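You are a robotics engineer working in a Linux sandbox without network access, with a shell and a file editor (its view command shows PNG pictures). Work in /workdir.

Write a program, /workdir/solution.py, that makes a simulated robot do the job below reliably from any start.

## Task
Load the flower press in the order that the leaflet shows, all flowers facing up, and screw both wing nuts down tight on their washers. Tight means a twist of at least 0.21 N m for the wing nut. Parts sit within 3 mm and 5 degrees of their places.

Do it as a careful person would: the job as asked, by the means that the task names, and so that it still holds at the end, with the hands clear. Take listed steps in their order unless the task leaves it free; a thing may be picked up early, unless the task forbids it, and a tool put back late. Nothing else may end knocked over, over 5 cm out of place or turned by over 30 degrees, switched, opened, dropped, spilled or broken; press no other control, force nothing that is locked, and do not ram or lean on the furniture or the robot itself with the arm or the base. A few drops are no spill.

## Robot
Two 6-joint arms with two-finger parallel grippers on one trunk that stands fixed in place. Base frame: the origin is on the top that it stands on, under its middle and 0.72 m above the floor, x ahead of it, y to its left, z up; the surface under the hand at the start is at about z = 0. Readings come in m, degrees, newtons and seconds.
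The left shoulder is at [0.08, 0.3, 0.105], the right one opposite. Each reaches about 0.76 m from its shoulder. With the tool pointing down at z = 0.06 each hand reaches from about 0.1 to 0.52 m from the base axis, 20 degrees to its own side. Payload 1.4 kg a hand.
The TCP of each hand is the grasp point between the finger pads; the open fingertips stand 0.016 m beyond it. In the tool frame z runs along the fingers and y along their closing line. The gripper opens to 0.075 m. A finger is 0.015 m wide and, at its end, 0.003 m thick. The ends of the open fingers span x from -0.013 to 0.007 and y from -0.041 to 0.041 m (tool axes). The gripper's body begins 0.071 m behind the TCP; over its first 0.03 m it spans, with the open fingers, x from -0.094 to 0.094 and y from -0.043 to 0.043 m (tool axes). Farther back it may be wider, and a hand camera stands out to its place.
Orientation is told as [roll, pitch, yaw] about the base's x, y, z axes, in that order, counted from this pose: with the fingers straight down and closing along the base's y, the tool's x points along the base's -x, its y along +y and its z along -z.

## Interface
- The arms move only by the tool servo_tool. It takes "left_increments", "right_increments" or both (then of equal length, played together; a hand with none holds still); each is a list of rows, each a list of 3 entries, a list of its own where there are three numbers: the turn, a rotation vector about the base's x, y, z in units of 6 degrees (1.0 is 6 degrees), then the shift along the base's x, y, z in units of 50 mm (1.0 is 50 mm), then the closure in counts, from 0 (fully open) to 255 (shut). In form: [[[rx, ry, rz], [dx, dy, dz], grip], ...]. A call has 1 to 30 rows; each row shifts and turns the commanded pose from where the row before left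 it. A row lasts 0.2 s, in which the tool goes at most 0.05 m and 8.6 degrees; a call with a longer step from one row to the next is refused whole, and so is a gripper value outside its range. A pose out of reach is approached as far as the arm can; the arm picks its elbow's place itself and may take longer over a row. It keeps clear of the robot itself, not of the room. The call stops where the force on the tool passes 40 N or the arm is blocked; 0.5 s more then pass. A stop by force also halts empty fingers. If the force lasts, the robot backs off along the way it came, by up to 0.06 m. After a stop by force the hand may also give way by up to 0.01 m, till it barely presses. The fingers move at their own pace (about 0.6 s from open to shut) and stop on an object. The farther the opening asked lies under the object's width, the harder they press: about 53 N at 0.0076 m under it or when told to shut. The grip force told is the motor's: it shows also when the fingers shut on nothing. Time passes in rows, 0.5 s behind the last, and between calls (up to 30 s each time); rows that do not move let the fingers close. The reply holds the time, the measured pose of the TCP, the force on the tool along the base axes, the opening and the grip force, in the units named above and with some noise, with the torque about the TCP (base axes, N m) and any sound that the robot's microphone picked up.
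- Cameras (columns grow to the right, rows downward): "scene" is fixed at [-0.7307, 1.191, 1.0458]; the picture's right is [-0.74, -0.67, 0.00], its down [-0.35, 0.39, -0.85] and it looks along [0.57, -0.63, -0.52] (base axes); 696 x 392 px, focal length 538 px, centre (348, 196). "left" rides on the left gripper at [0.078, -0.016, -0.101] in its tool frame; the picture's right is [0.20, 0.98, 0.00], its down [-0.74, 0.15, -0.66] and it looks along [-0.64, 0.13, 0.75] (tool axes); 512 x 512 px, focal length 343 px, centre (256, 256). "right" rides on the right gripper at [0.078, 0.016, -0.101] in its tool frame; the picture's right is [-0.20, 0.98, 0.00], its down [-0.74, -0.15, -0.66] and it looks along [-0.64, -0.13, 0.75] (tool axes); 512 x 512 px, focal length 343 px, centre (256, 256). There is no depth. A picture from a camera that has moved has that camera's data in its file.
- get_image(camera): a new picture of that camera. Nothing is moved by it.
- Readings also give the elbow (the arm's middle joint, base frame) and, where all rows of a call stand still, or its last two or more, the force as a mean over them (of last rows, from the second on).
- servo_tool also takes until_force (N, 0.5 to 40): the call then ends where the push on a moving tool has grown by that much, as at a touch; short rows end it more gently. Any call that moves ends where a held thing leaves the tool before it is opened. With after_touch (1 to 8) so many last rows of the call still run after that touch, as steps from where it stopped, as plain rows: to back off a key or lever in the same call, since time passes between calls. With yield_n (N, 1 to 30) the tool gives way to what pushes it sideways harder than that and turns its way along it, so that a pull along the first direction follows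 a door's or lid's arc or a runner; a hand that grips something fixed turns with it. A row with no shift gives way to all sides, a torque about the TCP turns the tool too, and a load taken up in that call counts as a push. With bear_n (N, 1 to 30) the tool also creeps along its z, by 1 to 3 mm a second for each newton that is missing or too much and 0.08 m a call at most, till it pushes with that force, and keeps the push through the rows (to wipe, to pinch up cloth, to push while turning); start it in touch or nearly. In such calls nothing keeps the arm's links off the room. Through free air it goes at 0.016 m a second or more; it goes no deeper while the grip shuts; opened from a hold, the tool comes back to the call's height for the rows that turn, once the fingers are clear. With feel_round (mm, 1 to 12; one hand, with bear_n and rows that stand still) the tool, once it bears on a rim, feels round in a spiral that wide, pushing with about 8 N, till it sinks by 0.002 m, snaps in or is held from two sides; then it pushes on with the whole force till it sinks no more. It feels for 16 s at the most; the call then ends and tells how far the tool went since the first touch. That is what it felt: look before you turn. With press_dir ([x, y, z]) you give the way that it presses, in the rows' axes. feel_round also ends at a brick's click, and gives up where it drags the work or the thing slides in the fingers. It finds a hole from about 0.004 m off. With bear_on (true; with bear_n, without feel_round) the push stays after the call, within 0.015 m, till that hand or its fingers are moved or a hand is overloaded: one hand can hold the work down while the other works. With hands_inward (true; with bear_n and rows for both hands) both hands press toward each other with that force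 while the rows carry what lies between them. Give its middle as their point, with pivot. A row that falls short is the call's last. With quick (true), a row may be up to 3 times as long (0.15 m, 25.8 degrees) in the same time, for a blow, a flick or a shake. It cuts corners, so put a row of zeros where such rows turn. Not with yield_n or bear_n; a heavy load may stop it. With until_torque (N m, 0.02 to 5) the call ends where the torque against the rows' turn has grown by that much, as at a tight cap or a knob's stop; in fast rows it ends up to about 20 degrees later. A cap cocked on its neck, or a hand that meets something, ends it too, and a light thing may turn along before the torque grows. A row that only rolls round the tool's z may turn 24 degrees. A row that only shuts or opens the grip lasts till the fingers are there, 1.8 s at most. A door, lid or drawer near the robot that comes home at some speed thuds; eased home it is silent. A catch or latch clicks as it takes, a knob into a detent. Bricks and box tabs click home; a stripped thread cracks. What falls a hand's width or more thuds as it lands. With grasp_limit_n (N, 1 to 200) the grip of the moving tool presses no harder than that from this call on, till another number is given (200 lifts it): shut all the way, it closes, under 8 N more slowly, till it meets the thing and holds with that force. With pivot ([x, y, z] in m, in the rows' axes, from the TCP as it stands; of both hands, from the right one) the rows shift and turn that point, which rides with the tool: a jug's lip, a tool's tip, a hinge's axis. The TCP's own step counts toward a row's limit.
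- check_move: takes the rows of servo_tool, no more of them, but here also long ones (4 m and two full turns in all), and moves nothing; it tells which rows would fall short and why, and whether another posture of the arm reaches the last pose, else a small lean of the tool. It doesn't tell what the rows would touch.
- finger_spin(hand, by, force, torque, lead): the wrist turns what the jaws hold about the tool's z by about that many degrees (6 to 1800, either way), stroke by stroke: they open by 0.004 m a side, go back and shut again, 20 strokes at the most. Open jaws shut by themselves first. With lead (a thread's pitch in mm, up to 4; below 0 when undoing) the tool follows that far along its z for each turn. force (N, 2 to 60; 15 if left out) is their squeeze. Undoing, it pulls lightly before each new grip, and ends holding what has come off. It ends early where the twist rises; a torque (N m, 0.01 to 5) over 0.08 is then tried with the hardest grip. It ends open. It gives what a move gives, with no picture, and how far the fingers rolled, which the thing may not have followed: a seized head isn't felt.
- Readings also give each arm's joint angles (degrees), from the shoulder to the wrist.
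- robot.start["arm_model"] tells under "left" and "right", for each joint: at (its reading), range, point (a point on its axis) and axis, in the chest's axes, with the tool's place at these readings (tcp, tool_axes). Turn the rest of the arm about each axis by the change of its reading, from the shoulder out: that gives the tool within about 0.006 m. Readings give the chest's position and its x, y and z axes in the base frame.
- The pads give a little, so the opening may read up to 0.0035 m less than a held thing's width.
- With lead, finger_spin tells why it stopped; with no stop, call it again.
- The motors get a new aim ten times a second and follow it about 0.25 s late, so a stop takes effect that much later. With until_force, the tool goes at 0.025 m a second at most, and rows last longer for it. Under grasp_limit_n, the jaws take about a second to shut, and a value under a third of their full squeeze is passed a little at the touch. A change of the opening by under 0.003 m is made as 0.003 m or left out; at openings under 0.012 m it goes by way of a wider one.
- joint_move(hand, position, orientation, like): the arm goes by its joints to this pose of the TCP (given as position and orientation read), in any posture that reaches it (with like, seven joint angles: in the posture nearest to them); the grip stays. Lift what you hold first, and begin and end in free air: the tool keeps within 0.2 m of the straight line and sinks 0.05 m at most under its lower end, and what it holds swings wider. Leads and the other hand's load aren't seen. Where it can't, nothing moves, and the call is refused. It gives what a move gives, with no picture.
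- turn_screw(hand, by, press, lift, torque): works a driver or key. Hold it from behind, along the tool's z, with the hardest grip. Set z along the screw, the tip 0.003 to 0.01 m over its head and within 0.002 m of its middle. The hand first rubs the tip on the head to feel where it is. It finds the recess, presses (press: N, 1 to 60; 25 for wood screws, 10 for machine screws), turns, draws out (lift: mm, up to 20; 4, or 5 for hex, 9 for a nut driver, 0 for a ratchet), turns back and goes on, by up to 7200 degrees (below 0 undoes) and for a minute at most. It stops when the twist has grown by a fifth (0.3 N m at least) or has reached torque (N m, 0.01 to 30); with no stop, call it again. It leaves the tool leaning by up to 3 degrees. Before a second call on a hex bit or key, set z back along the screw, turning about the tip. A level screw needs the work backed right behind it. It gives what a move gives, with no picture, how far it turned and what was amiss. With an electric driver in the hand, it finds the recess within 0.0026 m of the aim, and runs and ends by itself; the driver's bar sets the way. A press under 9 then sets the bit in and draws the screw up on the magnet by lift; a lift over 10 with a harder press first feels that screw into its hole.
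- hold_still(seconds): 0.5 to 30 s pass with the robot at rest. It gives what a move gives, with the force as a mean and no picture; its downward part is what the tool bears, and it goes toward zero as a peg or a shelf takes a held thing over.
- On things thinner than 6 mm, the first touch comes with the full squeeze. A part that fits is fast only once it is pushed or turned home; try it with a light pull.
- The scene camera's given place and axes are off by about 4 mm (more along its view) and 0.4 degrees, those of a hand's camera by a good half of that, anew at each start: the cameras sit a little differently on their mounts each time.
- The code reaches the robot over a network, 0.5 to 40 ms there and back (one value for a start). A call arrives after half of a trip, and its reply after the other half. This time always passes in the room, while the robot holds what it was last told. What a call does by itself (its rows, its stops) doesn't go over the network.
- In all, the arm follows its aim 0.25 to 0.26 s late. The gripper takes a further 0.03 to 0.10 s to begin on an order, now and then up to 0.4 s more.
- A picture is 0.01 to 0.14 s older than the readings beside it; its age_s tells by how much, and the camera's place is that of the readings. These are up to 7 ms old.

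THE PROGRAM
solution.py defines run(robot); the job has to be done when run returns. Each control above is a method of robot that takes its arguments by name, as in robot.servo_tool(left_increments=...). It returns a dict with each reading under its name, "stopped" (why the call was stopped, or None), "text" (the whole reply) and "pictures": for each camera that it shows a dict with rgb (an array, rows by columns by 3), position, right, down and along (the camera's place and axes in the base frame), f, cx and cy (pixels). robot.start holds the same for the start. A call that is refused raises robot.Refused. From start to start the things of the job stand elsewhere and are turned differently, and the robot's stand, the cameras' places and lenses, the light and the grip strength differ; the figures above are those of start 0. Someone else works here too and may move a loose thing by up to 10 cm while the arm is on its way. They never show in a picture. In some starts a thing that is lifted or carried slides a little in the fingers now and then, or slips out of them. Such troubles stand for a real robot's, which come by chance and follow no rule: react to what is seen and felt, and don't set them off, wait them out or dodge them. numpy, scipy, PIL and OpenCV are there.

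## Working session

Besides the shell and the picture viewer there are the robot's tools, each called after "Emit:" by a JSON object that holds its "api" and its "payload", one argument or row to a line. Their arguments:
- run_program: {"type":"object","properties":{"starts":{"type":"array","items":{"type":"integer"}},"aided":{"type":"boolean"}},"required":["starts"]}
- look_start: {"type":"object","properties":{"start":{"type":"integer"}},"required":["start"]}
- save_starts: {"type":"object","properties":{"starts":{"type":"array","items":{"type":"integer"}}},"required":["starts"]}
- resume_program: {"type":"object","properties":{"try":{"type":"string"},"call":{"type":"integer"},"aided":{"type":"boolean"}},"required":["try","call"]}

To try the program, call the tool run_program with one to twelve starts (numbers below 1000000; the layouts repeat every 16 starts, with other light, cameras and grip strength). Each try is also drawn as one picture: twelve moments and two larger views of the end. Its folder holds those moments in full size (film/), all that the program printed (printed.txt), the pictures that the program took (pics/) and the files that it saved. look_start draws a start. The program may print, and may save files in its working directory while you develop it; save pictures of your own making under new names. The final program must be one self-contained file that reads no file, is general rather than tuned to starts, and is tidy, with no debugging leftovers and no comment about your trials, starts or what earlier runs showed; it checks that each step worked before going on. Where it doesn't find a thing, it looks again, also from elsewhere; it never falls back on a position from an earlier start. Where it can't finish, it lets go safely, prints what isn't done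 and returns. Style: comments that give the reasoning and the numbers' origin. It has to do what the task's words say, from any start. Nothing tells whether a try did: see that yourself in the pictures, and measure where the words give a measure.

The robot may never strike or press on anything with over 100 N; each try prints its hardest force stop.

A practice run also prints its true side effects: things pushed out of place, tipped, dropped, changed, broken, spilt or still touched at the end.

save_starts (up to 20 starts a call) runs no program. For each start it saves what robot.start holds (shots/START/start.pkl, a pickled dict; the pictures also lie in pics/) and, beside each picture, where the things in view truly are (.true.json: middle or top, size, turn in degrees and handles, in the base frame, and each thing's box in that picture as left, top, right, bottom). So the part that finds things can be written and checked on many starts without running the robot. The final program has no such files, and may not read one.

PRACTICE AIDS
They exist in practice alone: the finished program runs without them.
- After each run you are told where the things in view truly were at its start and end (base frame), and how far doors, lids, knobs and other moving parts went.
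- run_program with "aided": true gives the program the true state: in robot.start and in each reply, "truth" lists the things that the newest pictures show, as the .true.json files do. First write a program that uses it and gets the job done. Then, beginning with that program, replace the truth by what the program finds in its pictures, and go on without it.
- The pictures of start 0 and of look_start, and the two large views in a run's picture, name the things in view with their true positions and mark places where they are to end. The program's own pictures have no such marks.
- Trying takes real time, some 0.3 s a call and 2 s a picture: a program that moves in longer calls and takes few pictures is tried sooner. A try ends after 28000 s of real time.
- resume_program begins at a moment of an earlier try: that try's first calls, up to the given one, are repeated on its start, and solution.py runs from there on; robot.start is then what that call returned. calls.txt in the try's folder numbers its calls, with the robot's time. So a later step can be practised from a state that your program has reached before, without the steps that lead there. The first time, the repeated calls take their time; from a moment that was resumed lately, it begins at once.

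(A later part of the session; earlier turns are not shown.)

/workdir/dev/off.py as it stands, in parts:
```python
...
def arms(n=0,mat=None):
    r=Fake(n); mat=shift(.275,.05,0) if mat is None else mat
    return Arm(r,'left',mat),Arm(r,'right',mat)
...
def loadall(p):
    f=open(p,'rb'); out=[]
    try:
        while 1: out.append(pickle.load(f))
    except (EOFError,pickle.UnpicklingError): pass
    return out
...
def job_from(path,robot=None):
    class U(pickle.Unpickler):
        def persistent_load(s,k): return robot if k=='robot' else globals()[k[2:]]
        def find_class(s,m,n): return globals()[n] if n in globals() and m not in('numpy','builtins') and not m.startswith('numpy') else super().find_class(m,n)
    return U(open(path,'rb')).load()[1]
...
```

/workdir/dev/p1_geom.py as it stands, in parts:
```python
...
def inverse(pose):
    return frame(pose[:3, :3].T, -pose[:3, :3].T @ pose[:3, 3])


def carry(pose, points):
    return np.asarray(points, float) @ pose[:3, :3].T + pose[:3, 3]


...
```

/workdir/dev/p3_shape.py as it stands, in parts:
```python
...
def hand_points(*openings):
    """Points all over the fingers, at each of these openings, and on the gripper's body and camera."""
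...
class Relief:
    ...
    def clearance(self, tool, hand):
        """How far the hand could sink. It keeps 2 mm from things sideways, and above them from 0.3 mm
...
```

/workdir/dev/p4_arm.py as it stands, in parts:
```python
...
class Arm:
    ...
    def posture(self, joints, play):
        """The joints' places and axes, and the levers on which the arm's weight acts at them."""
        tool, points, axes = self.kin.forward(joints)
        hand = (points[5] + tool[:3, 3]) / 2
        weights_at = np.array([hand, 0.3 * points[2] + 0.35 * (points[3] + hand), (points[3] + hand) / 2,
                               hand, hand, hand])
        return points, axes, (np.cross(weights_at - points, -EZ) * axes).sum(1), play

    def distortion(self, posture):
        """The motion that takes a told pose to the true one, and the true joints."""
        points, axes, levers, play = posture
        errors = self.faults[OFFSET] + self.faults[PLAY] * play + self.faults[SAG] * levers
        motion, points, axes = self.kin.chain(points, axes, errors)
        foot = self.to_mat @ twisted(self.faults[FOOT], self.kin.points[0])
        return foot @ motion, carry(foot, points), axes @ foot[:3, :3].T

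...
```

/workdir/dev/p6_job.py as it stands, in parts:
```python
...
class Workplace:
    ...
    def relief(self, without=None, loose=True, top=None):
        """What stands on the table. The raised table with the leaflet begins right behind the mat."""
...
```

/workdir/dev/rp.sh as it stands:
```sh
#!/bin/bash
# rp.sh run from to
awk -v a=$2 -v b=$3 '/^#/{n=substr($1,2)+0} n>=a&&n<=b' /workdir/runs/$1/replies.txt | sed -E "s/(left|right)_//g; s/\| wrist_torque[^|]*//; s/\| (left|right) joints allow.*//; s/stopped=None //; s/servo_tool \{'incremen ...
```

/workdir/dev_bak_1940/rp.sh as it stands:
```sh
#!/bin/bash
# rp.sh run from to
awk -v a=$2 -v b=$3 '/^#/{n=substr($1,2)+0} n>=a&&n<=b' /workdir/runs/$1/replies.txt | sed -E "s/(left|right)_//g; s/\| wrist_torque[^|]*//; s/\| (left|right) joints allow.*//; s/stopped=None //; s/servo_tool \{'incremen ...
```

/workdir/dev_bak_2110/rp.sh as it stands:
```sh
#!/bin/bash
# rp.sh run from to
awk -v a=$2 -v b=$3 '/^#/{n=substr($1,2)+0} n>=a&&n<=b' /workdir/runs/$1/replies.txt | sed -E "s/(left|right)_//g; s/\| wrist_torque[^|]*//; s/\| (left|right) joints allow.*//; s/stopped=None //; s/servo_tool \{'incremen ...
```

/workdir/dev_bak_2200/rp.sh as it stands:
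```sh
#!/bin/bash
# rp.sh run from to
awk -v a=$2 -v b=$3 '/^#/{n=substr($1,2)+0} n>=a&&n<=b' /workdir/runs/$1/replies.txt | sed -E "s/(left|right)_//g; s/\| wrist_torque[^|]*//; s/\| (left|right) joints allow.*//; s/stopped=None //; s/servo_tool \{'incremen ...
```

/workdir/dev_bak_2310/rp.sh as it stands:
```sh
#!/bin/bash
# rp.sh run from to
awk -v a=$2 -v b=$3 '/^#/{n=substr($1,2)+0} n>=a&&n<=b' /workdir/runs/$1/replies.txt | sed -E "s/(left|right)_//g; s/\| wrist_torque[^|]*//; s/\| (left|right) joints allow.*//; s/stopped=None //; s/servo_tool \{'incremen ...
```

```bash
cd /workdir; awk '/checkpoint washers/{f=1} f' runs/036_start146/debug.txt | grep -v "twist\|stroke\|forked\|on bolt" | cut -c1-150 | head -90
```

```text
[93 #373] checkpoint washers 373
[93 #373] start right 141
[96 #382] study 2 [(117, 0.73), (117, 0.73), (117, 0.73)] [-81.08  12.72  15.  ] -117
[96 #382] studied 117 -1 -0.14526414724066844
[96 #383] grip left wing nut True 40 0 -27 [-95.18  19.95  22.23] 29
[96 #384] upright at 25 -164 [ -0.36 -37.03]
[97 #387] hover wing nut [  69.93 -111.16  -69.09  -80.8    13.06   14.7 ] 0.66 [ 0.07 -0.1   0.77  0.28  0.34 -0.16] [ 0.18  0.18 -0.43 -0.88  1.3  -
[98 #390] down wing nut [  70.15 -110.86  -68.76  -80.88   13.11   14.69] 0.66 [-0.13  0.04  0.39 -0.08  0.04 -0.  ] [-0.19 -0.03  0.01 -0.03 -1.13 -0
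[98 #392] closed 0.0314 59.9 [0.3 0.6 3.4]
[99 #393] gripped [-0.05  1.46 -0.54 -0.11 -0.22 -0.38] 0.62 [-79.8   79.11 -63.88  -5.89  -0.04  16.09]
[101 #409] study 2 [(2, 0.49), (2, 0.49)] [ -3.7  -37.2   48.32] 104
[102 #412] study 3 [(1, 0.46), (1, 0.47), (1, 0.47)] [ -3.75 -36.72  49.18] 103
[102 #412] studied 0 0 0.8184749125008522
[102 #414] grip right wing nut True 0 0 13 [ -2.88 -36.51  71.  ] 18
[103 #416] hover wing nut [ -0.66  -0.7  103.28  -4.29 -36.44  50.02] 0.49 [ 0.12 -0.83 -0.09 -0.54  0.28  0.02] [ 0.97 -0.78 -1.03  2.39  2.8   0.72]
[104 #419] down wing nut [  0.44   0.48 103.14  -4.64 -36.57  50.04] 0.45 [-0.21  1.39 -0.14 -0.35 -0.13  0.02] [-0.06 -0.05  0.3  -0.53 -0.4  -0.28] 
[104 #420] closed 0.0314 59.9 [-4.  -6.7  0. ]
[105 #421] gripped [ 0.11  0.08 -0.49 -0.6   0.24  0.02] 0.44 [126.13 128.01   0.69   1.07   0.22  20.55]
[106 #424] track [   0.65    1.73  140.31    0.26 -162.66   73.3 ] slip [ 1.95 -0.29  0.46 -0.28 -0.29 -0.72] 0.52 0.5
[107 #426] press [ -0.    -0.   -90.19  -0.42   0.17   0.  ] 0.43 [array([-0.2 , -0.15])]
[107 #432] on tip 0.8 [ 0.26 -1.04 57.24] [ 0.2  2.1 12.1]
[107 #433] turned [-2.51  1.3  56.82] [5.5 1.2 8.8] [0.   0.17 0.12]
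[119 #562] DONE screwing a wing nut on 752.4
[119 #562] checkpoint nut 562
[119 #562] start left 84
[122 #575] study 2 [(119, 0.66), (119, 0.65), (119, 0.65)] [-191.72  -34.18    8.91] -26
[122 #575] studied 119 1 0.5558958106141407
[122 #578] grip left wing nut False -30 0 5 [-187.32  -37.54   21.13] 36
[122 #579] move to [116.61 -26.94 -14.79 -85.   175.    16.46]
[122 #583] look 123 l straddle UNFIXED
[123 #583] hover wing nut [ 116.6   -27.67  -15.16 -193.33  -33.54    9.41] 0.71 [ 0.1  -0.07 -0.67 -1.61  0.64 -0.06] [ 0.11 -0.09 -0.12  0.73  0.76 
[123 #583] RECOVER the wing nut lies with no room for the fingers
[125 #591] note wing nut [ 118.09  -22.35  -18.1  -191.38  -32.95    6.85] 0.74 272 0 False
[125 #591] note wing nut [ 83.66 113.75  49.66  12.04 140.33  20.19] 0.39 13 0 False
[125 #591] note wing nut [ 118.14  -22.03  -18.27 -191.38  -32.94    6.84] 0.74 273 1 False
[127 #599] study 2 [(119, 0.64), (119, 0.63), (119, 0.63)] [-191.93  -34.06    8.9 ] -25
[127 #599] studied 119 1 0.5716696297607283
[127 #602] grip left wing nut False -30 0 6 [-187.5   -37.42   21.13] 36
[127 #603] move to [  41.43 -134.8   -79.08    0.    245.     16.47]
[127 #607] look 128 l straddle [ 0.57 -0.58  0.41 -0.45 -3.38 -1.36]
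[128 #607] hover wing nut [ 116.7   -28.2   -14.67 -191.99  -34.59    9.4 ] 0.69 [ 0.41 -0.52 -1.16 -0.07 -0.52 -0.07] [-0.02 -0.42 -0.06  1.38 -0.54 
[128 #607] RECOVER the wing nut lies with no room for the fingers
[131 #617] study 2 [] [ 12.04 140.33  20.19] 106
[132 #620] study 3 [] [ 12.04 140.33  20.19] 106
[132 #620] RECOVER the wing nut does not show where it was believed to be
[140 #644] note wing nut [ 109.45  112.56   32.62  -28.43 -204.62   20.6 ] 0.44 11 0 False
[142 #651] study 2 [] [ -28.43 -204.62   20.6 ] 92
[143 #654] study 3 [] [ -28.43 -204.62   20.6 ] 92
[143 #654] RECOVER the wing nut does not show where it was believed to be
[150 #678] note wing nut [ 114.86  -25.82  -14.92 -191.87  -34.78    8.83] 0.58 54 0 False
[152 #687] study 2 [(118, 0.55), (118, 0.55), (118, 0.55)] [-191.9   -34.21    8.81] -27
[152 #687] studied 118 -1 0.4080226435319908
[152 #688] grip right wing nut False 35 0 -185 [-188.36  -38.61   16.56] 17
[152 #689] move to [  92.1   -85.82  -52.81  -85.   -140.     16.21]
[152 #693] look 153 r straddle UNFIXED
[153 #693] hover wing nut [ 114.77  -26.34  -17.14 -190.7   -35.21    9.19] 0.51 [-0.91  0.12  0.28  1.2  -1.   -0.02] [-0.16 -0.21  0.24  1.19 -0.9  
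[153 #696] look 154 r straddle [ 2.85 -1.8  -1.64 -2.03 -3.05 -1.16]
[154 #696] down wing nut [ 115.23  -27.13  -18.57 -188.26  -34.56    9.13] 0.46 [ 0.8   0.5  -1.14  2.43  0.65 -0.06] [ 1.68 -0.14 -0.39  0.79  0.89 -
[154 #698] closed 0.0076 56.8 [2.5 3.2 9.6]
[156 #713] study 2 [(118, 0.6), (118, 0.6)] [ -84.4  -137.62   15.21] -65
[156 #713] studied 118 0 -0.007230597758822038
[156 #717] grip right wing nut True 0 0 25 [ -93.25 -141.73   22.3 ] 38
[156 #718] move to [103.71 -65.49 -39.72 -85.    35.    16.21]
[157 #721] hover wing nut [ 104.73  -65.19  -39.41  -84.36 -137.49   15.09] 0.67 [ 0.61 -0.49  0.54  0.04  0.13 -0.12] [-0.01  0.43 -0.32 -1.04 -0.86 
[158 #723] down wing nut [ 105.95  -64.09  -40.18  -84.25 -137.39   14.89] 0.62 [ 1.3   0.33  0.69  0.11  0.1  -0.2 ] [-0.42 -0.07 -0.44  0.52  0.15  
[158 #725] closed 0.0314 59.8 [-2.7 -2.3  3.8]
[159 #726] gripped [-0.02  2.23 -1.24  1.43 -0.24 -0.44] 0.47 [-47.67  48.07 -82.96 -10.38   0.18   7.46]
[161 #740] study 2 [(116, 0.75), (117, 0.75), (118, 0.75)] [-85.15  34.23  14.53] -66
[161 #740] studied 116 0 0.17191201564066733
[161 #742] grip left wing nut True -25 0 -156 [-99.24  27.98  22.36] 36
[161 #743] upright at 30 -120 [-0.3  37.52]
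[162 #746] hover wing nut [101.95 -66.56 -41.14 -85.54  34.05  14.7 ] 0.64 [ 0.4  -0.61 -0.52 -0.4  -0.18  0.  ] [ 0.03  0.45 -0.2  -0.73 -1.13 -1.05]
[163 #748] down wing nut [102.09 -66.74 -40.45 -85.54  34.03  14.76] 0.57 [-0.26 -0.49  0.19  0.01 -0.01  0.05] [-0.19  0.03  0.35  0.44  0.59  0.18] 
[163 #750] closed 0.0314 59.9 [-0.4  1.3  2.2]
[164 #751] gripped [-0.01  1.82 -0.88  2.38 -0.44 -1.01] 0.56 [-68.61 -67.38  66.93   9.38  -0.47  14.92]
[164 #758] RECOVER the left arm was stopped: stopped in row 4 (left hand): the arm was blocked; the commanded pose is now the measured one
[167 #775] study 2 [(118, 0.68), (118, 0.68)] [-84.66  25.02  15.53] 5
[167 #775] studied 118 1 -0.3135478488332771
[167 #776] grip left wing nut True 0 0 -85 [-83.55  13.51  22.3 ] 38
[167 #777] move to [115.9  -25.88 -14.64 -85.    70.    16.21]
[168 #780] hover wing nut [117.     4.77   3.87 -84.4   25.63  15.24] 0.64 [-1.12 -0.15 -0.13  0.26  0.62  0.02] [ 0.11  0.21 -0.27  0.69  1.32  0.53]
[169 #782] down wing nut [117.4    4.86   3.32 -84.42  25.64  15.26] 0.6 [ 0.37  0.45 -0.18 -0.01  0.01  0.02] [-0.14  0.02 -0.04  0.79 -0.69 -0.16] [
[169 #784] closed 0.0314 59.8 [ 2.8 -4.2  4.6]
[170 #785] gripped [-0.02  0.22 -0.24 -0.24 -0.05 -0.22] 0.6 [-49.59 -48.6   79.89  10.94  -0.09   7.2 ]
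[172 #798] study 2 [(118, 0.64), (118, 0.64), (116, 0.63)] [-86.16  70.16  15.11] -25
[172 #798] studied 118 1 0.1697500439909426
[172 #799] grip left wing nut True -30 0 -115 [-92.77  55.72  22.01] 21
[172 #800] upright at 25 -91 [-0.3  37.52]
[173 #803] hover wing nut [116.44 -25.03 -14.45 -86.29  70.17  15.27] 0.64 [ 0.41  0.36  0.8  -0.13  0.01 -0.01] [-0.45 -0.09  0.07 -0.72 -0.13 -0.42]
[174 #805] down wing nut [116.4  -26.48 -14.46 -86.05  70.07  15.33] 0.61 [ 0.02 -0.62 -1.04  0.24 -0.1   0.06] [ 0.38 -0.1  -0.28 -0.57  0.53  0.48] 
```

```bash
cd /workdir/dev; ./rp.sh 036_start146 752 762 330; grep -n -A16 "RECOVER the pink has" ../runs/036_start138/debug.txt | cut -c1-160; grep -n -B3 -A8 "RECOVER no pink" ../runs/036_start138/debug.txt | cut -c1-160
```

```text
#752 ([0.19, -0.29, 0.36, 1.9, 1.6, 23.73], 3, 255)} t: 980.6 | p: [0.1642, 0.0548, 0.0421] | o: [0.9, 23.6, -161.1] | force: [-0.9, 0.5, -4.3] | w: 0.0314 | ff: 60.0 | j: [89.5, 9.1, 0.0, 121.8, 55.9, 112.6, -70.3] 
#753 ([-6.45, 14.43, -1.35, 1.55, -0.84, 54.49], 4, 255)} t: 982.0 | p: [0.1684, 0.0538, 0.0981] | o: [2.9, 8.8, -161.2] | force: [-1.3, -0.9, -3.9] | w: 0.0314 | ff: 59.9 | j: [81.2, -1.6, 0.0, 114.4, 65.8, 99.2, -80.4] 
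#754 check_move {'increments': ([-54.08, 42.03, 32.3, 114.68, 28.44, -26.25], 4, 255)} every row is in reach
#755 ([-26.0, 28.81, 35.05, 115.69, 21.31, 4.9], 11, 255)} t: 984.7 | p: [0.2812, 0.0805, 0.1029] | o: [6.7, -30.2, -128.0] | force: [-4.2, 2.8, -2.5] | w: 0.0314 | ff: 59.9 | j: [36.4, 2.3, 0.0, 107.7, 63.1, 59.9, -87.9] 
#756 ([-27.28, 13.53, -1.52, -3.31, 6.77, -11.17], 7, 255)} t: 986.7 | p: [0.2792, 0.085, 0.0912] | o: [19.5, -59.5, -138.8] | force: [-3.5, -0.6, 0.9] | w: 0.0314 | ff: 59.9 | j: [20.3, 9.1, 0.0, 114.2, 67.9, 29.1, -113.9] 
#757 ([-0.29, -0.52, 0.13, 2.49, -1.33, -16.38], 4, 255)} stopped='stopped in row 4 (left hand): the arm was blocked; the commanded pose is now the measured one' t: 987.8 | p: [0.2783, 0.0849, 0.0859] | o: [18.7, -60.2, -138.1] | force: [5.3, -1.2, -1.5] | w: 0.0314 | ff: 60.2 | j: [20.2, 10.0, 0.0, 114.7, 67.4, 28.8, -114.1] 
#758 ([0.0, 0.0, 0.0, 0.0, 0.0, 0.0], 4, 255)} t: 989.1 | p: [0.2782, 0.0849, 0.086] | o: [18.7, -60.2, -138.1] | force: [5.9, 0.1, -0.9] | mean force: [4.81, -0.01, -0.99] | w: 0.0314 | ff: 59.9 | j: [20.2, 10.0, 0.0, 114.7, 67.4, 28.8, -114.1] 
#759 ([27.5, -13.75, 2.37, 1.08, -5.15, 18.7], 6, 255)} t: 990.8 | p: [0.2773, 0.0774, 0.1046] | o: [7.3, -31.7, -128.2] | force: [1.0, 0.6, -3.2] | w: 0.0314 | ff: 59.9 | j: [36.5, 1.5, 0.0, 108.6, 62.4, 58.4, -87.5] 
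#760 check_move {'increments': ([-2.4, 2.4, 28.81, -92.6, -13.51, -65.34], 3, 255)} every row is in reach
#761 ([-1.87, 2.83, 29.41, -91.45, -12.73, 3.09], 6, 255)} t: 992.6 | p: [0.1852, 0.0683, 0.108] | o: [4.2, -33.1, -98.0] | force: [3.0, -2.4, 2.4] | w: 0.0314 | ff: 60.4 | j: [55.7, -20.6, 0.0, 128.0, 44.2, 71.9, -36.4] 
#762 ([-0.61, -0.48, 0.14, -0.01, -0.69, -49.95], 5, 255)} t: 994.2 | p: [0.186, 0.0684, 0.0574] | o: [4.7, -33.5, -96.8] | force: [2.0, -2.5, 1.4] | w: 0.0314 | ff: 59.9 | j: [55.9, -19.1, 0.0, 139.0, 30.7, 72.6, -34.9] 
79:[33 #130] RECOVER the pink has slipped out of the left hand
80-[34 #134] placed pink [ 0.01  0.02 -0.08  0.89 -0.14  0.21] 0.66 pink [0.59 0.  ]
81-[35 #137] note purple [  -0.19   -0.03   -0.16    0.62 -144.75   17.05] 0.68 218 1 False
82-[37 #144] note yellow [  -0.33   -0.12   -0.14   -0.48 -308.92   17.15] 0.73 308 1 False
83-[37 #144] note purple [  -0.2    -0.1    -0.06   -0.24 -145.1    17.22] 0.84 797 1 False
84-[38 #148] note pad [  0.24  -0.21   0.04  -0.27 227.2   19.18] 0.71 488 1 False
85-[38 #148] note pad [  0.21  -0.15   0.11  -0.28 309.36  19.12] 0.71 287 1 False
86-[42 #163] note purple [   0.17   -0.14   -0.06   -0.2  -145.17   17.31] 0.78 692 1 False
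87-[43 #167] note pad [  0.13  -0.03   0.15   0.36 227.12  19.2 ] 0.72 482 1 False
88-[44 #171] note purple [  -0.14   -0.17    0.03   -0.33 -144.92   17.08] 0.63 153 1 False
89-[45 #177] note purple [  -0.01   -0.19    0.04   -0.29 -145.14   17.1 ] 0.75 286 1 False
90-[46 #183] note pad [  0.14  -0.04   0.08  -0.4  227.28  19.05] 0.65 170 1 False
91-[46 #183] note pad [  0.08  -0.07  -0.03  -0.31 309.35  19.03] 0.65 113 1 False
92-[47 #188] note yellow [  -0.38   -0.13   -0.16   -0.59 -309.1    17.36] 0.78 676 1 False
93-[48 #192] note pad [  0.2   -0.14   0.04  -0.37 309.14  19.23] 0.66 482 1 False
94-[48 #192] note pad [ -0.04  -0.15  -0.06  -0.   227.18  19.27] 0.72 513 1 False
95-[48 #192] note pad [  0.01  -0.14   0.01  -0.37 391.08  19.09] 0.59 315 1 False
119-[61 #258] look 62 l look_at UNFIXED
120-[62 #263] look 63 r look_at UNFIXED
121-[63 #269] look 64 l look_at UNFIXED
122:[64 #269] RECOVER no pink is to be found
123-[65 #272] placed pink [ 0.01 -0.02 -0.    1.03 -0.06  0.25] 0.61 pink [0.56 0.43]
124-[65 #272] press [  0.     0.   -89.86  -0.14  -0.5    0.  ] 0.5 [array([-0.38, -0.41]), array([-0.16, -0.41])]
125-[65 #272] DONE laying the pink 400.6
126-[65 #273] grip left pad True 15 0 0 [-19.8  227.21  28.11] 33
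127-[66 #276] hover pad [  0.3   -0.12   0.04  -0.5  227.21  19.59] 0.68 [ 0.2  -0.13  0.04 -0.16 -0.01  0.41] [ 0.31  0.67  0.29 -4.73 -0.65  0.09] [-2.88  1.4
128-[67 #281] down pad [  0.31  -0.03   0.08  -0.45 227.11  19.49] 0.67 [ 0.01  0.09  0.03  0.05 -0.1  -0.1 ] [ 0.18 -0.07 -0.19  0.07  0.16  0.17] [ 0.78 -1.41
129-[67 #282] closed 0.0536 9.4 [ 1.4  -0.12  0.  ]
130-[68 #283] gripped [-0.13  0.07  0.1   0.16 -0.83 -0.1 ] 0.69 [  -0.68 -165.26   -0.25  -16.27    0.09   13.11]
```

```bash
cd /workdir/dev; grep -n -A42 "^FINGER = " p3_shape.py | cut -c1-150; grep -n -A45 "^class Relief" p3_shape.py
```

```text
143:FINGER = np.array([[16, -3.7, 5.5, 0, 2.3], [14.5, -5.7, 7.5, 0, 2.4], [5, -14.1, 7.5, 0, 4.1],
144-                   [-20, -36, 7.5, 0.5, 12], [-35, -52, 7.5, 1.5, 21], [-43, -65, 7.5, 2, 27],
145-                   [-50, -94, 7.5, 2, 27], [-62, -94, 7.5, 2, 27]]) * MM
146-TIP, TIP_MIDDLE = FINGER[0, 0], FINGER[0, 1:3].mean()   # z and x of the fingertips' ends
147-
148-
149-def finger_shape(opening, cuts=None):
150-    """Both fingers, each as a stack of convex slices between the given cross sections."""
151-    cuts = cuts or [(k, k + 1) for k in range(len(FINGER) - 1)]
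152-    return Shape([np.array([[x, side * (opening / 2 + y), z] for z, *section in FINGER[first:last + 1]
153-                            for x in section[:2] for y in section[2:]])
154-                  for side in (-1, 1) for first, last in cuts])
155-
156-
157-@lru_cache
158-def hand_points(*openings):
159-    """Points all over the fingers, at each of these openings, and on the gripper's body and camera."""
160-    depths = np.r_[FINGER[:, 0], np.arange(0.012, -0.06, -0.004)]
161-    sections = np.array([np.interp(-depths, -FINGER[:, 0], FINGER[:, k]) for k in range(5)]).T
162-    fingers = [[x, side * (opening / 2 + y), z] for z, back, front, *faces in sections
163-               for x in np.linspace(back, front, 2 + int((front - back) / 0.008))
164-               for y in faces for side in (-1, 1) for opening in openings]
165-    body = [[x, y, z] for z, front in ((-0.071, 0.094), (-0.104, 0.110))
166-            for x in np.linspace(-0.094, front, 26) for y in np.linspace(-0.043, 0.043, 12)]
167-    return np.array(fingers + body)
168-
169-
170-def block(x, y, half_x, half_y, top):
171-    return np.array([[x + sx * half_x, y + sy * half_y, top] for sx in (-1, 1) for sy in (-1, 1)])
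172-
173-
174-class Relief:
175-    """A map of the heights of some convex things, for planning where the hand fits."""
176-    CELL, SIZE = MM, 1500
177-
178-    def __init__(self, things):
179-        self.heights = np.zeros((self.SIZE, self.SIZE), np.float32)
180-        for points in sorted(things, key=lambda points: points[:, 2].max()):
181-            cv2.fillConvexPoly(self.heights, cv2.convexHull(self.cells(points)), float(points[:, 2].max()))
182-        self.widened = cv2.dilate(self.heights, np.ones((5, 5), np.uint8))
183-
184-    def cells(self, points):
185-        return np.clip(np.round(points[..., :2] / self.CELL) + self.SIZE // 2, 0, self.SIZE - 1).astype(np.int32)
174:class Relief:
175-    """A map of the heights of some convex things, for planning where the hand fits."""
176-    CELL, SIZE = MM, 1500
177-
178-    def __init__(self, things):
179-        self.heights = np.zeros((self.SIZE, self.SIZE), np.float32)
180-        for points in sorted(things, key=lambda points: points[:, 2].max()):
181-            cv2.fillConvexPoly(self.heights, cv2.convexHull(self.cells(points)), float(points[:, 2].max()))
182-        self.widened = cv2.dilate(self.heights, np.ones((5, 5), np.uint8))
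183-
184-    def cells(self, points):
185-        return np.clip(np.round(points[..., :2] / self.CELL) + self.SIZE // 2, 0, self.SIZE - 1).astype(np.int32)
186-
187-    def under(self, points):
188-        cells = self.cells(points)
189-        return self.heights[cells[..., 1], cells[..., 0]].astype(float)
190-
191-    def met(self, view, pixel, above):
192-        """Where the ray through a pixel first comes within above of a level surface."""
193-        spots = view.on_plane(np.tile(pixel, (150, 1)), np.linspace(BOLT_TOP, 0, 150)[:, None] + above)
194-        lower = spots[:, 2] - above - self.under(spots)
195-        floor = self.under(spots[np.argmax((lower < 0.01 * MM) & (lower > -2 * MM))])
196-        return view.on_plane(pixel, floor + above)
197-
198-    def clearance(self, tool, hand):
199-        """How far the hand could sink. It keeps 2 mm from things sideways, and above them from 0.3 mm
200-        at the fingertips to 5 mm at the body."""
201-        points = carry(tool, hand)
202-        cells = self.cells(points)
203-        margins = 0.3 * MM + 0.06 * np.maximum(TIP - 5 * MM - hand[:, 2], 0)
204-        return (points[:, 2] - margins - self.widened[cells[:, 1], cells[:, 0]]).min()
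205-
206-
207-# The wing nut: origin in the middle of its seating face, z along its bore, x along its wings.
208-WING = np.array([[5.6, 1.8], [8.4, 1.7], [14.4, 6.8], [16.3, 12.1], [15.3, 15.7], [12.1, 16.8], [8.8, 14.9],
209-                 [5.4, 8.8]]) * MM
210-WING_TIP, HUB_RADIUS, HUB_HEIGHT = WING[3], 7 * MM, 8 * MM
211-WING_FACES = [(piece, np.array([[side * x, y * 1.3 * MM, z] for x, z in WING])[::-side * y])
212-              for piece, side in ((1, -1), (2, 1)) for y in (-1, 1)]
213-NUT = Shape([np.vstack([ring(HUB_RADIUS, 0), ring(5.4 * MM, HUB_HEIGHT)])]
214-            + [np.vstack([face for owner, face in WING_FACES if owner == piece]) for piece in (1, 2)],
215-            [ring(3 * MM, 0)[::-1], ring(3 * MM, HUB_HEIGHT)], WING_FACES)
216-WASHER_THICKNESS = 1.6 * MM
217-WASHER = Shape([ring(9.05 * MM, 0, count=32)], [ring(3.45 * MM, 0)])   # its top face
218-BOLT_TOP, BASE_TOP = 0.059, 0.018
219-
```

View /workdir/runs/036_start146/film.png

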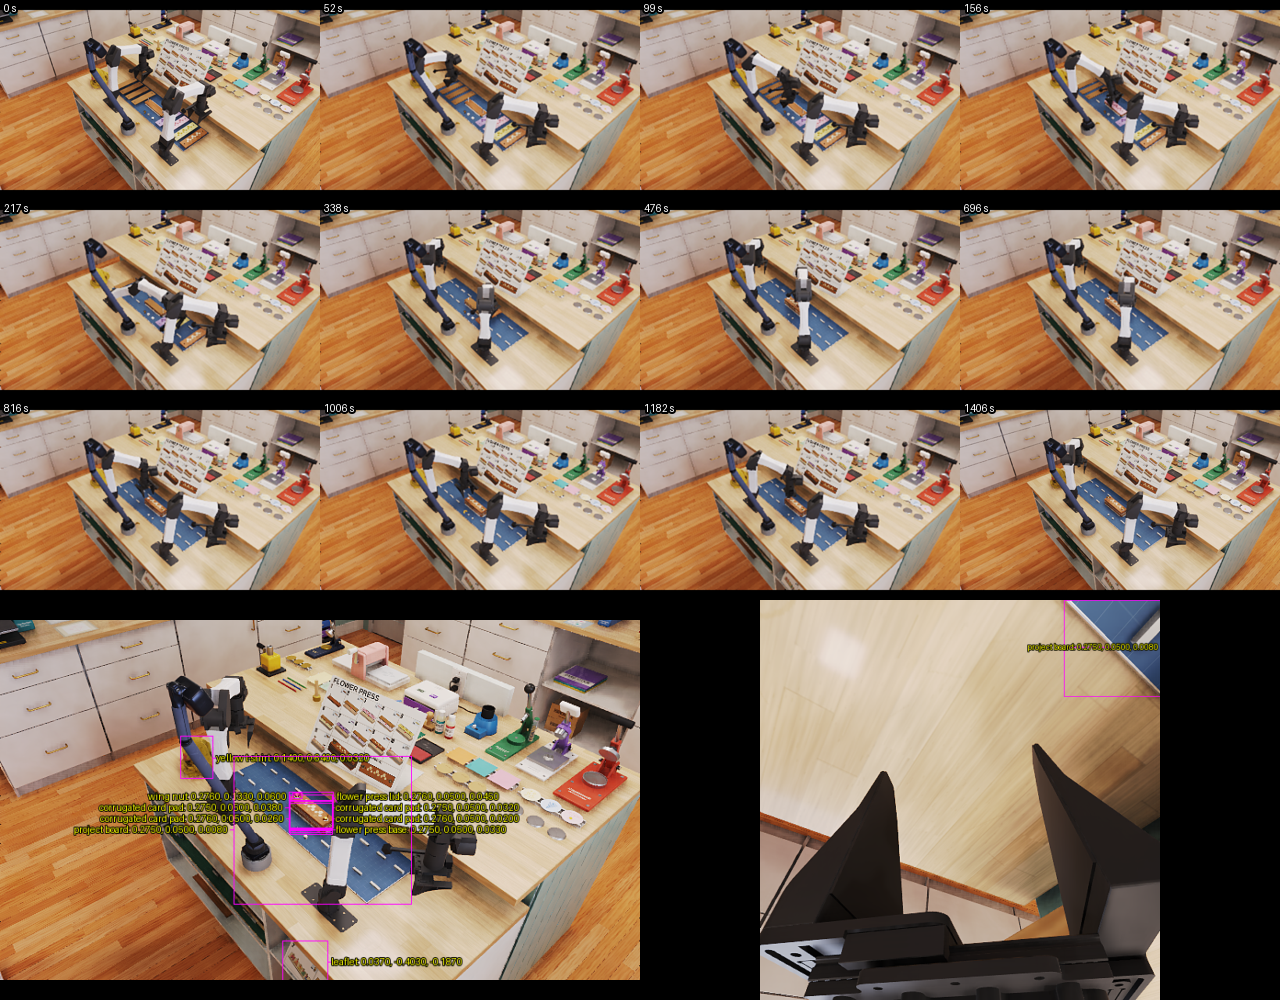

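```bash
cd /workdir/dev; cat > /tmp/b.py <<'E'
exec(open('/workdir/dev/off.py').read())
job=job_from('/workdir/runs/036_start146/ck_nut.pkl')
a=job.arms[0]
M=[m for m in loadall('/workdir/runs/036_start146/moves.pkl') if m['n']==757][0]
a.told,a.joints=M['told'],M['joints']
T=a.pose; print('tool',T[:3,3]*1e3,'z',T[:3,2],'x',T[:3,0])
mot,pts,axes=a.distortion(a.posture(a.joints,a.play))
print(pts*1e3); print('in tool',carry(inverse(T),pts)*1e3)
r=job.relief(); h=hand_points(.0314); P=carry(T,h); print('clear',r.clearance(T,h), 'max x',P[P[:,0].argmax()]*1e3,h[P[:,0].argmax()]*1e3,'min z',P[P[:,2].argmin()]*1e3)
E
python3 /tmp/b.py; python3 - <<'E'
import cv2,glob
f=sorted(glob.glob('/workdir/runs/036_start146/film/*'));print(f)
im=cv2.imread(f[9]);print(im.shape)
cv2.imwrite('/tmp/s.png',cv2.resize(im[20:300,130:480],None,fx=3,fy=3,interpolation=cv2.INTER_CUBIC))
E
```

```text
tool [ 1.79 45.75 82.54] z [-0.42 -0.76 -0.49] x [ 0.27  0.4  -0.87]
[[-199.44  252.36   64.95]
 [-181.23  245.58  106.12]
 [-141.02  230.57  366.67]
 [  78.46  148.53  273.36]
 [  96.31  141.89  191.6 ]
 [  45.59  128.32  184.67]]
in tool [[  44.85 -278.16  -64.06]
 [  11.03 -257.62  -86.57]
 [-211.89 -206.46 -218.56]
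 [-104.47   21.25 -203.69]
 [ -30.92   37.23 -166.53]
 [ -44.01   -0.05 -131.27]]
clear 0.01448810166765727 max x [112.71 148.26  38.33] [ 110.   43. -104.] min z [ 20.05 159.66  33.38]
['/workdir/runs/036_start146/film/00_0s.png', '/workdir/runs/036_start146/film/01_52s.png', '/workdir/runs/036_start146/film/02_99s.png', '/workdir/runs/036_start146/film/03_156s.png', '/workdir/runs/036_start146/film/04_217s.png', '/workdir/runs/036_start146/film/05_338s.png', '/workdir/runs/036_start146/film/06_476s.png', '/workdir/runs/036_start146/film/07_696s.png', '/workdir/runs/036_start146/film/08_816s.png', '/workdir/runs/036_start146/film/09_1006s.png', '/workdir/runs/036_start146/film/10_1182s.png', '/workdir/runs/036_start146/film/11_1406s.png']
(400, 640, 3)
```

View /tmp/s.png

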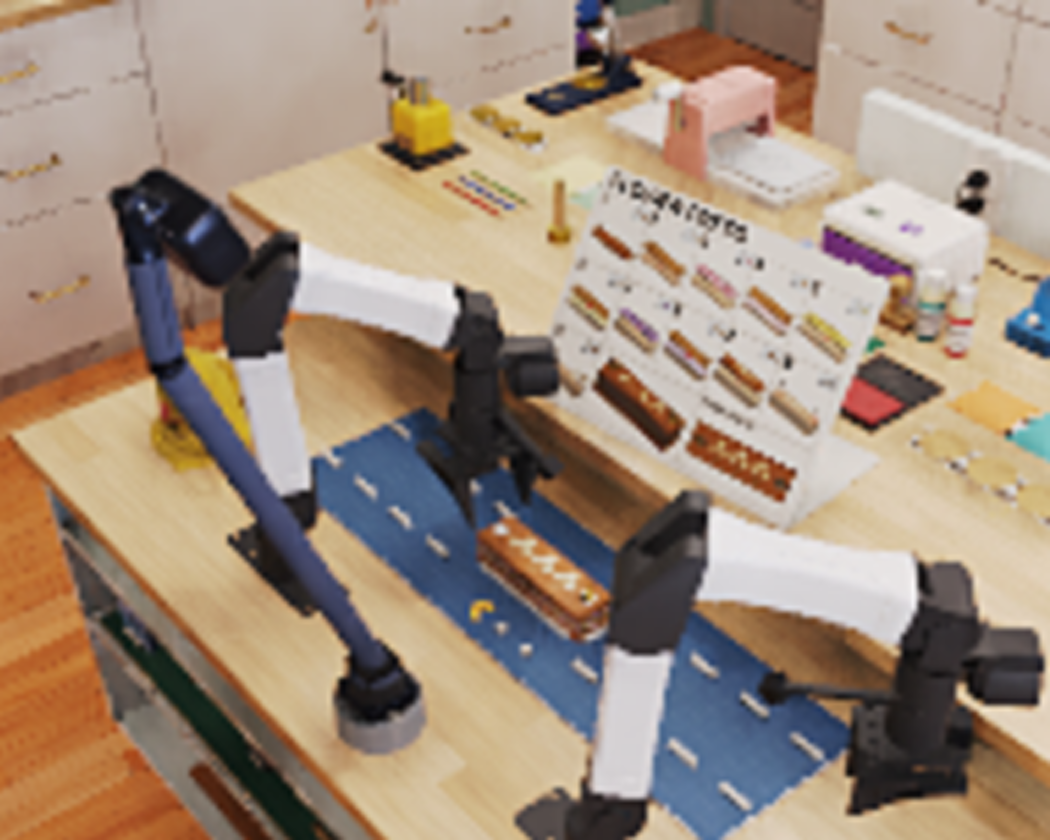

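```bash
cd /workdir/runs; grep -h "note wing\|RECOVER\|study\b\|DONE screw" 036_start137/debug.txt | cut -c1-140 | head -50; cat ../dev/mknuts.py
```

```text
[18 #59] note wing nut [  69.44 -114.66  -69.72 -146.34  116.14    9.32] 0.69 164 0 False
[19 #63] note wing nut [  70.86 -111.05  -68.81 -146.06  116.59    8.85] 0.69 124 1 False
[19 #63] note wing nut [  95.19   94.73   46.34 -136.3   -36.43   16.45] 0.38 32 0 False
[97 #402] study 2 [(119, 0.66), (118, 0.66), (118, 0.66)] [-145.8   116.69    8.97] -118
[101 #429] study 2 [(117, 0.71), (117, 0.71), (117, 0.7)] [-86.43  35.16  14.77] -87
[106 #456] study 2 [(1, 0.48)] [ -0.32 -35.09  48.86] 42
[107 #459] study 3 [(0, 0.46), (0, 0.47)] [ -0.77 -35.28  49.65] 42
[124 #616] DONE screwing a wing nut on 832.7
[130 #644] note wing nut [  91.14  103.45   49.35 -135.71  -12.68   18.24] 0.39 40 0 False
[130 #644] note wing nut [  90.28   91.14   51.35 -136.56  143.87   15.46] 0.41 53 0 False
[132 #654] study 2 [] [-135.71  -12.68   18.24] 97
[133 #659] study 3 [] [-135.71  -12.68   18.24] 97
[133 #659] RECOVER the wing nut does not show where it was believed to be
[136 #671] study 2 [] [-136.56  143.87   15.46] 90
[137 #675] study 3 [] [-136.56  143.87   15.46] 90
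[137 #675] RECOVER the wing nut does not show where it was believed to be
[141 #690] note wing nut [ 113.77   81.61   34.04 -130.16  180.23   18.91] 0.47 54 0 False
[143 #697] study 2 [] [-130.16  180.23   18.91] 71
[144 #700] study 3 [] [-130.16  180.23   18.91] 71
[144 #700] RECOVER the wing nut does not show where it was believed to be
[147 #710] note wing nut [ 92.12  48.41  40.3  -49.18  89.26  53.91] 0.38 142 0 False
[149 #717] study 2 [] [-49.18  89.26  53.91] 56
[150 #720] study 3 [] [-49.18  89.26  53.91] 56
[150 #720] RECOVER the wing nut does not show where it was believed to be
[153 #729] note wing nut [ 92.52  29.78  15.4  -45.91  93.31  55.74] 0.42 151 0 False
[155 #737] note wing nut [ -4.05   0.9   12.56  56.29 -87.99   6.08] 0.43 27 0 False
[155 #737] note wing nut [  2.73  -1.6   22.63  56.37 -89.42   6.61] 0.46 30 1 False
[157 #744] study 2 [] [ 56.37 -89.42   6.61] 23
[157 #744] RECOVER the wing nut does not show where it was believed to be
[159 #750] note wing nut [ -0.48   5.73  16.22  -9.08 -83.85  67.21] 0.42 154 0 True
[159 #750] note wing nut [ -3.33  -0.3   21.51  -8.1  -85.39  66.2 ] 0.48 200 0 True
[162 #760] note wing nut [ 105.57  -61.68  -34.96 -153.31 -112.68    8.81] 0.6 147 0 False
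[162 #760] note wing nut [ 105.89  -61.24  -34.92 -153.51 -112.08    8.04] 0.6 145 1 False
[164 #769] study 2 [(118, 0.59), (118, 0.59), (118, 0.6)] [-152.79 -113.15    9.02] -60
[169 #801] study 2 [(117, 0.76), (117, 0.76), (117, 0.76)] [-84.57  35.28  14.8 ] -32
[174 #829] study 2 [(2, 0.52), (2, 0.52), (2, 0.52)] [-0.15 39.1  49.94] 3
[191 #981] DONE screwing a wing nut on 1371.8
exec(open('/workdir/dev/off.py').read())
import re,os
out=[]
for d in sorted(glob.glob('/workdir/runs/03[0-9]_*')):
    run=os.path.basename(d); L=[l for l in open(d+'/debug.txt') if re.match(r'\[\d+ #\d+\] study ',l)]
    if not L: continue
    log=load(run); ck=glob.glob(d+'/ck_washers.pkl') or glob.glob('/workdir/runs/027_'+run[4:]+'/ck_washers.pkl')
    for l in L:
        m=re.match(r'\[(\d+) #\d+\] study (\d) \[(.*)\] \[([^\]]*)\] (-?\d+)',l.replace('np.float64',''))
        if m[2]!='2': continue
        k=int(m[1]); out.append(dict(run=run,k=k,old=m[3],pos=np.array(m[4].split(),float)*MM,ck=ck[0],d=[{a:b for a,b in log[j].items() if a!='truth'} for j in (k-1,k)]))
pickle.dump(out,open('/tmp/nuts.pkl','wb')); print(len(out))
```

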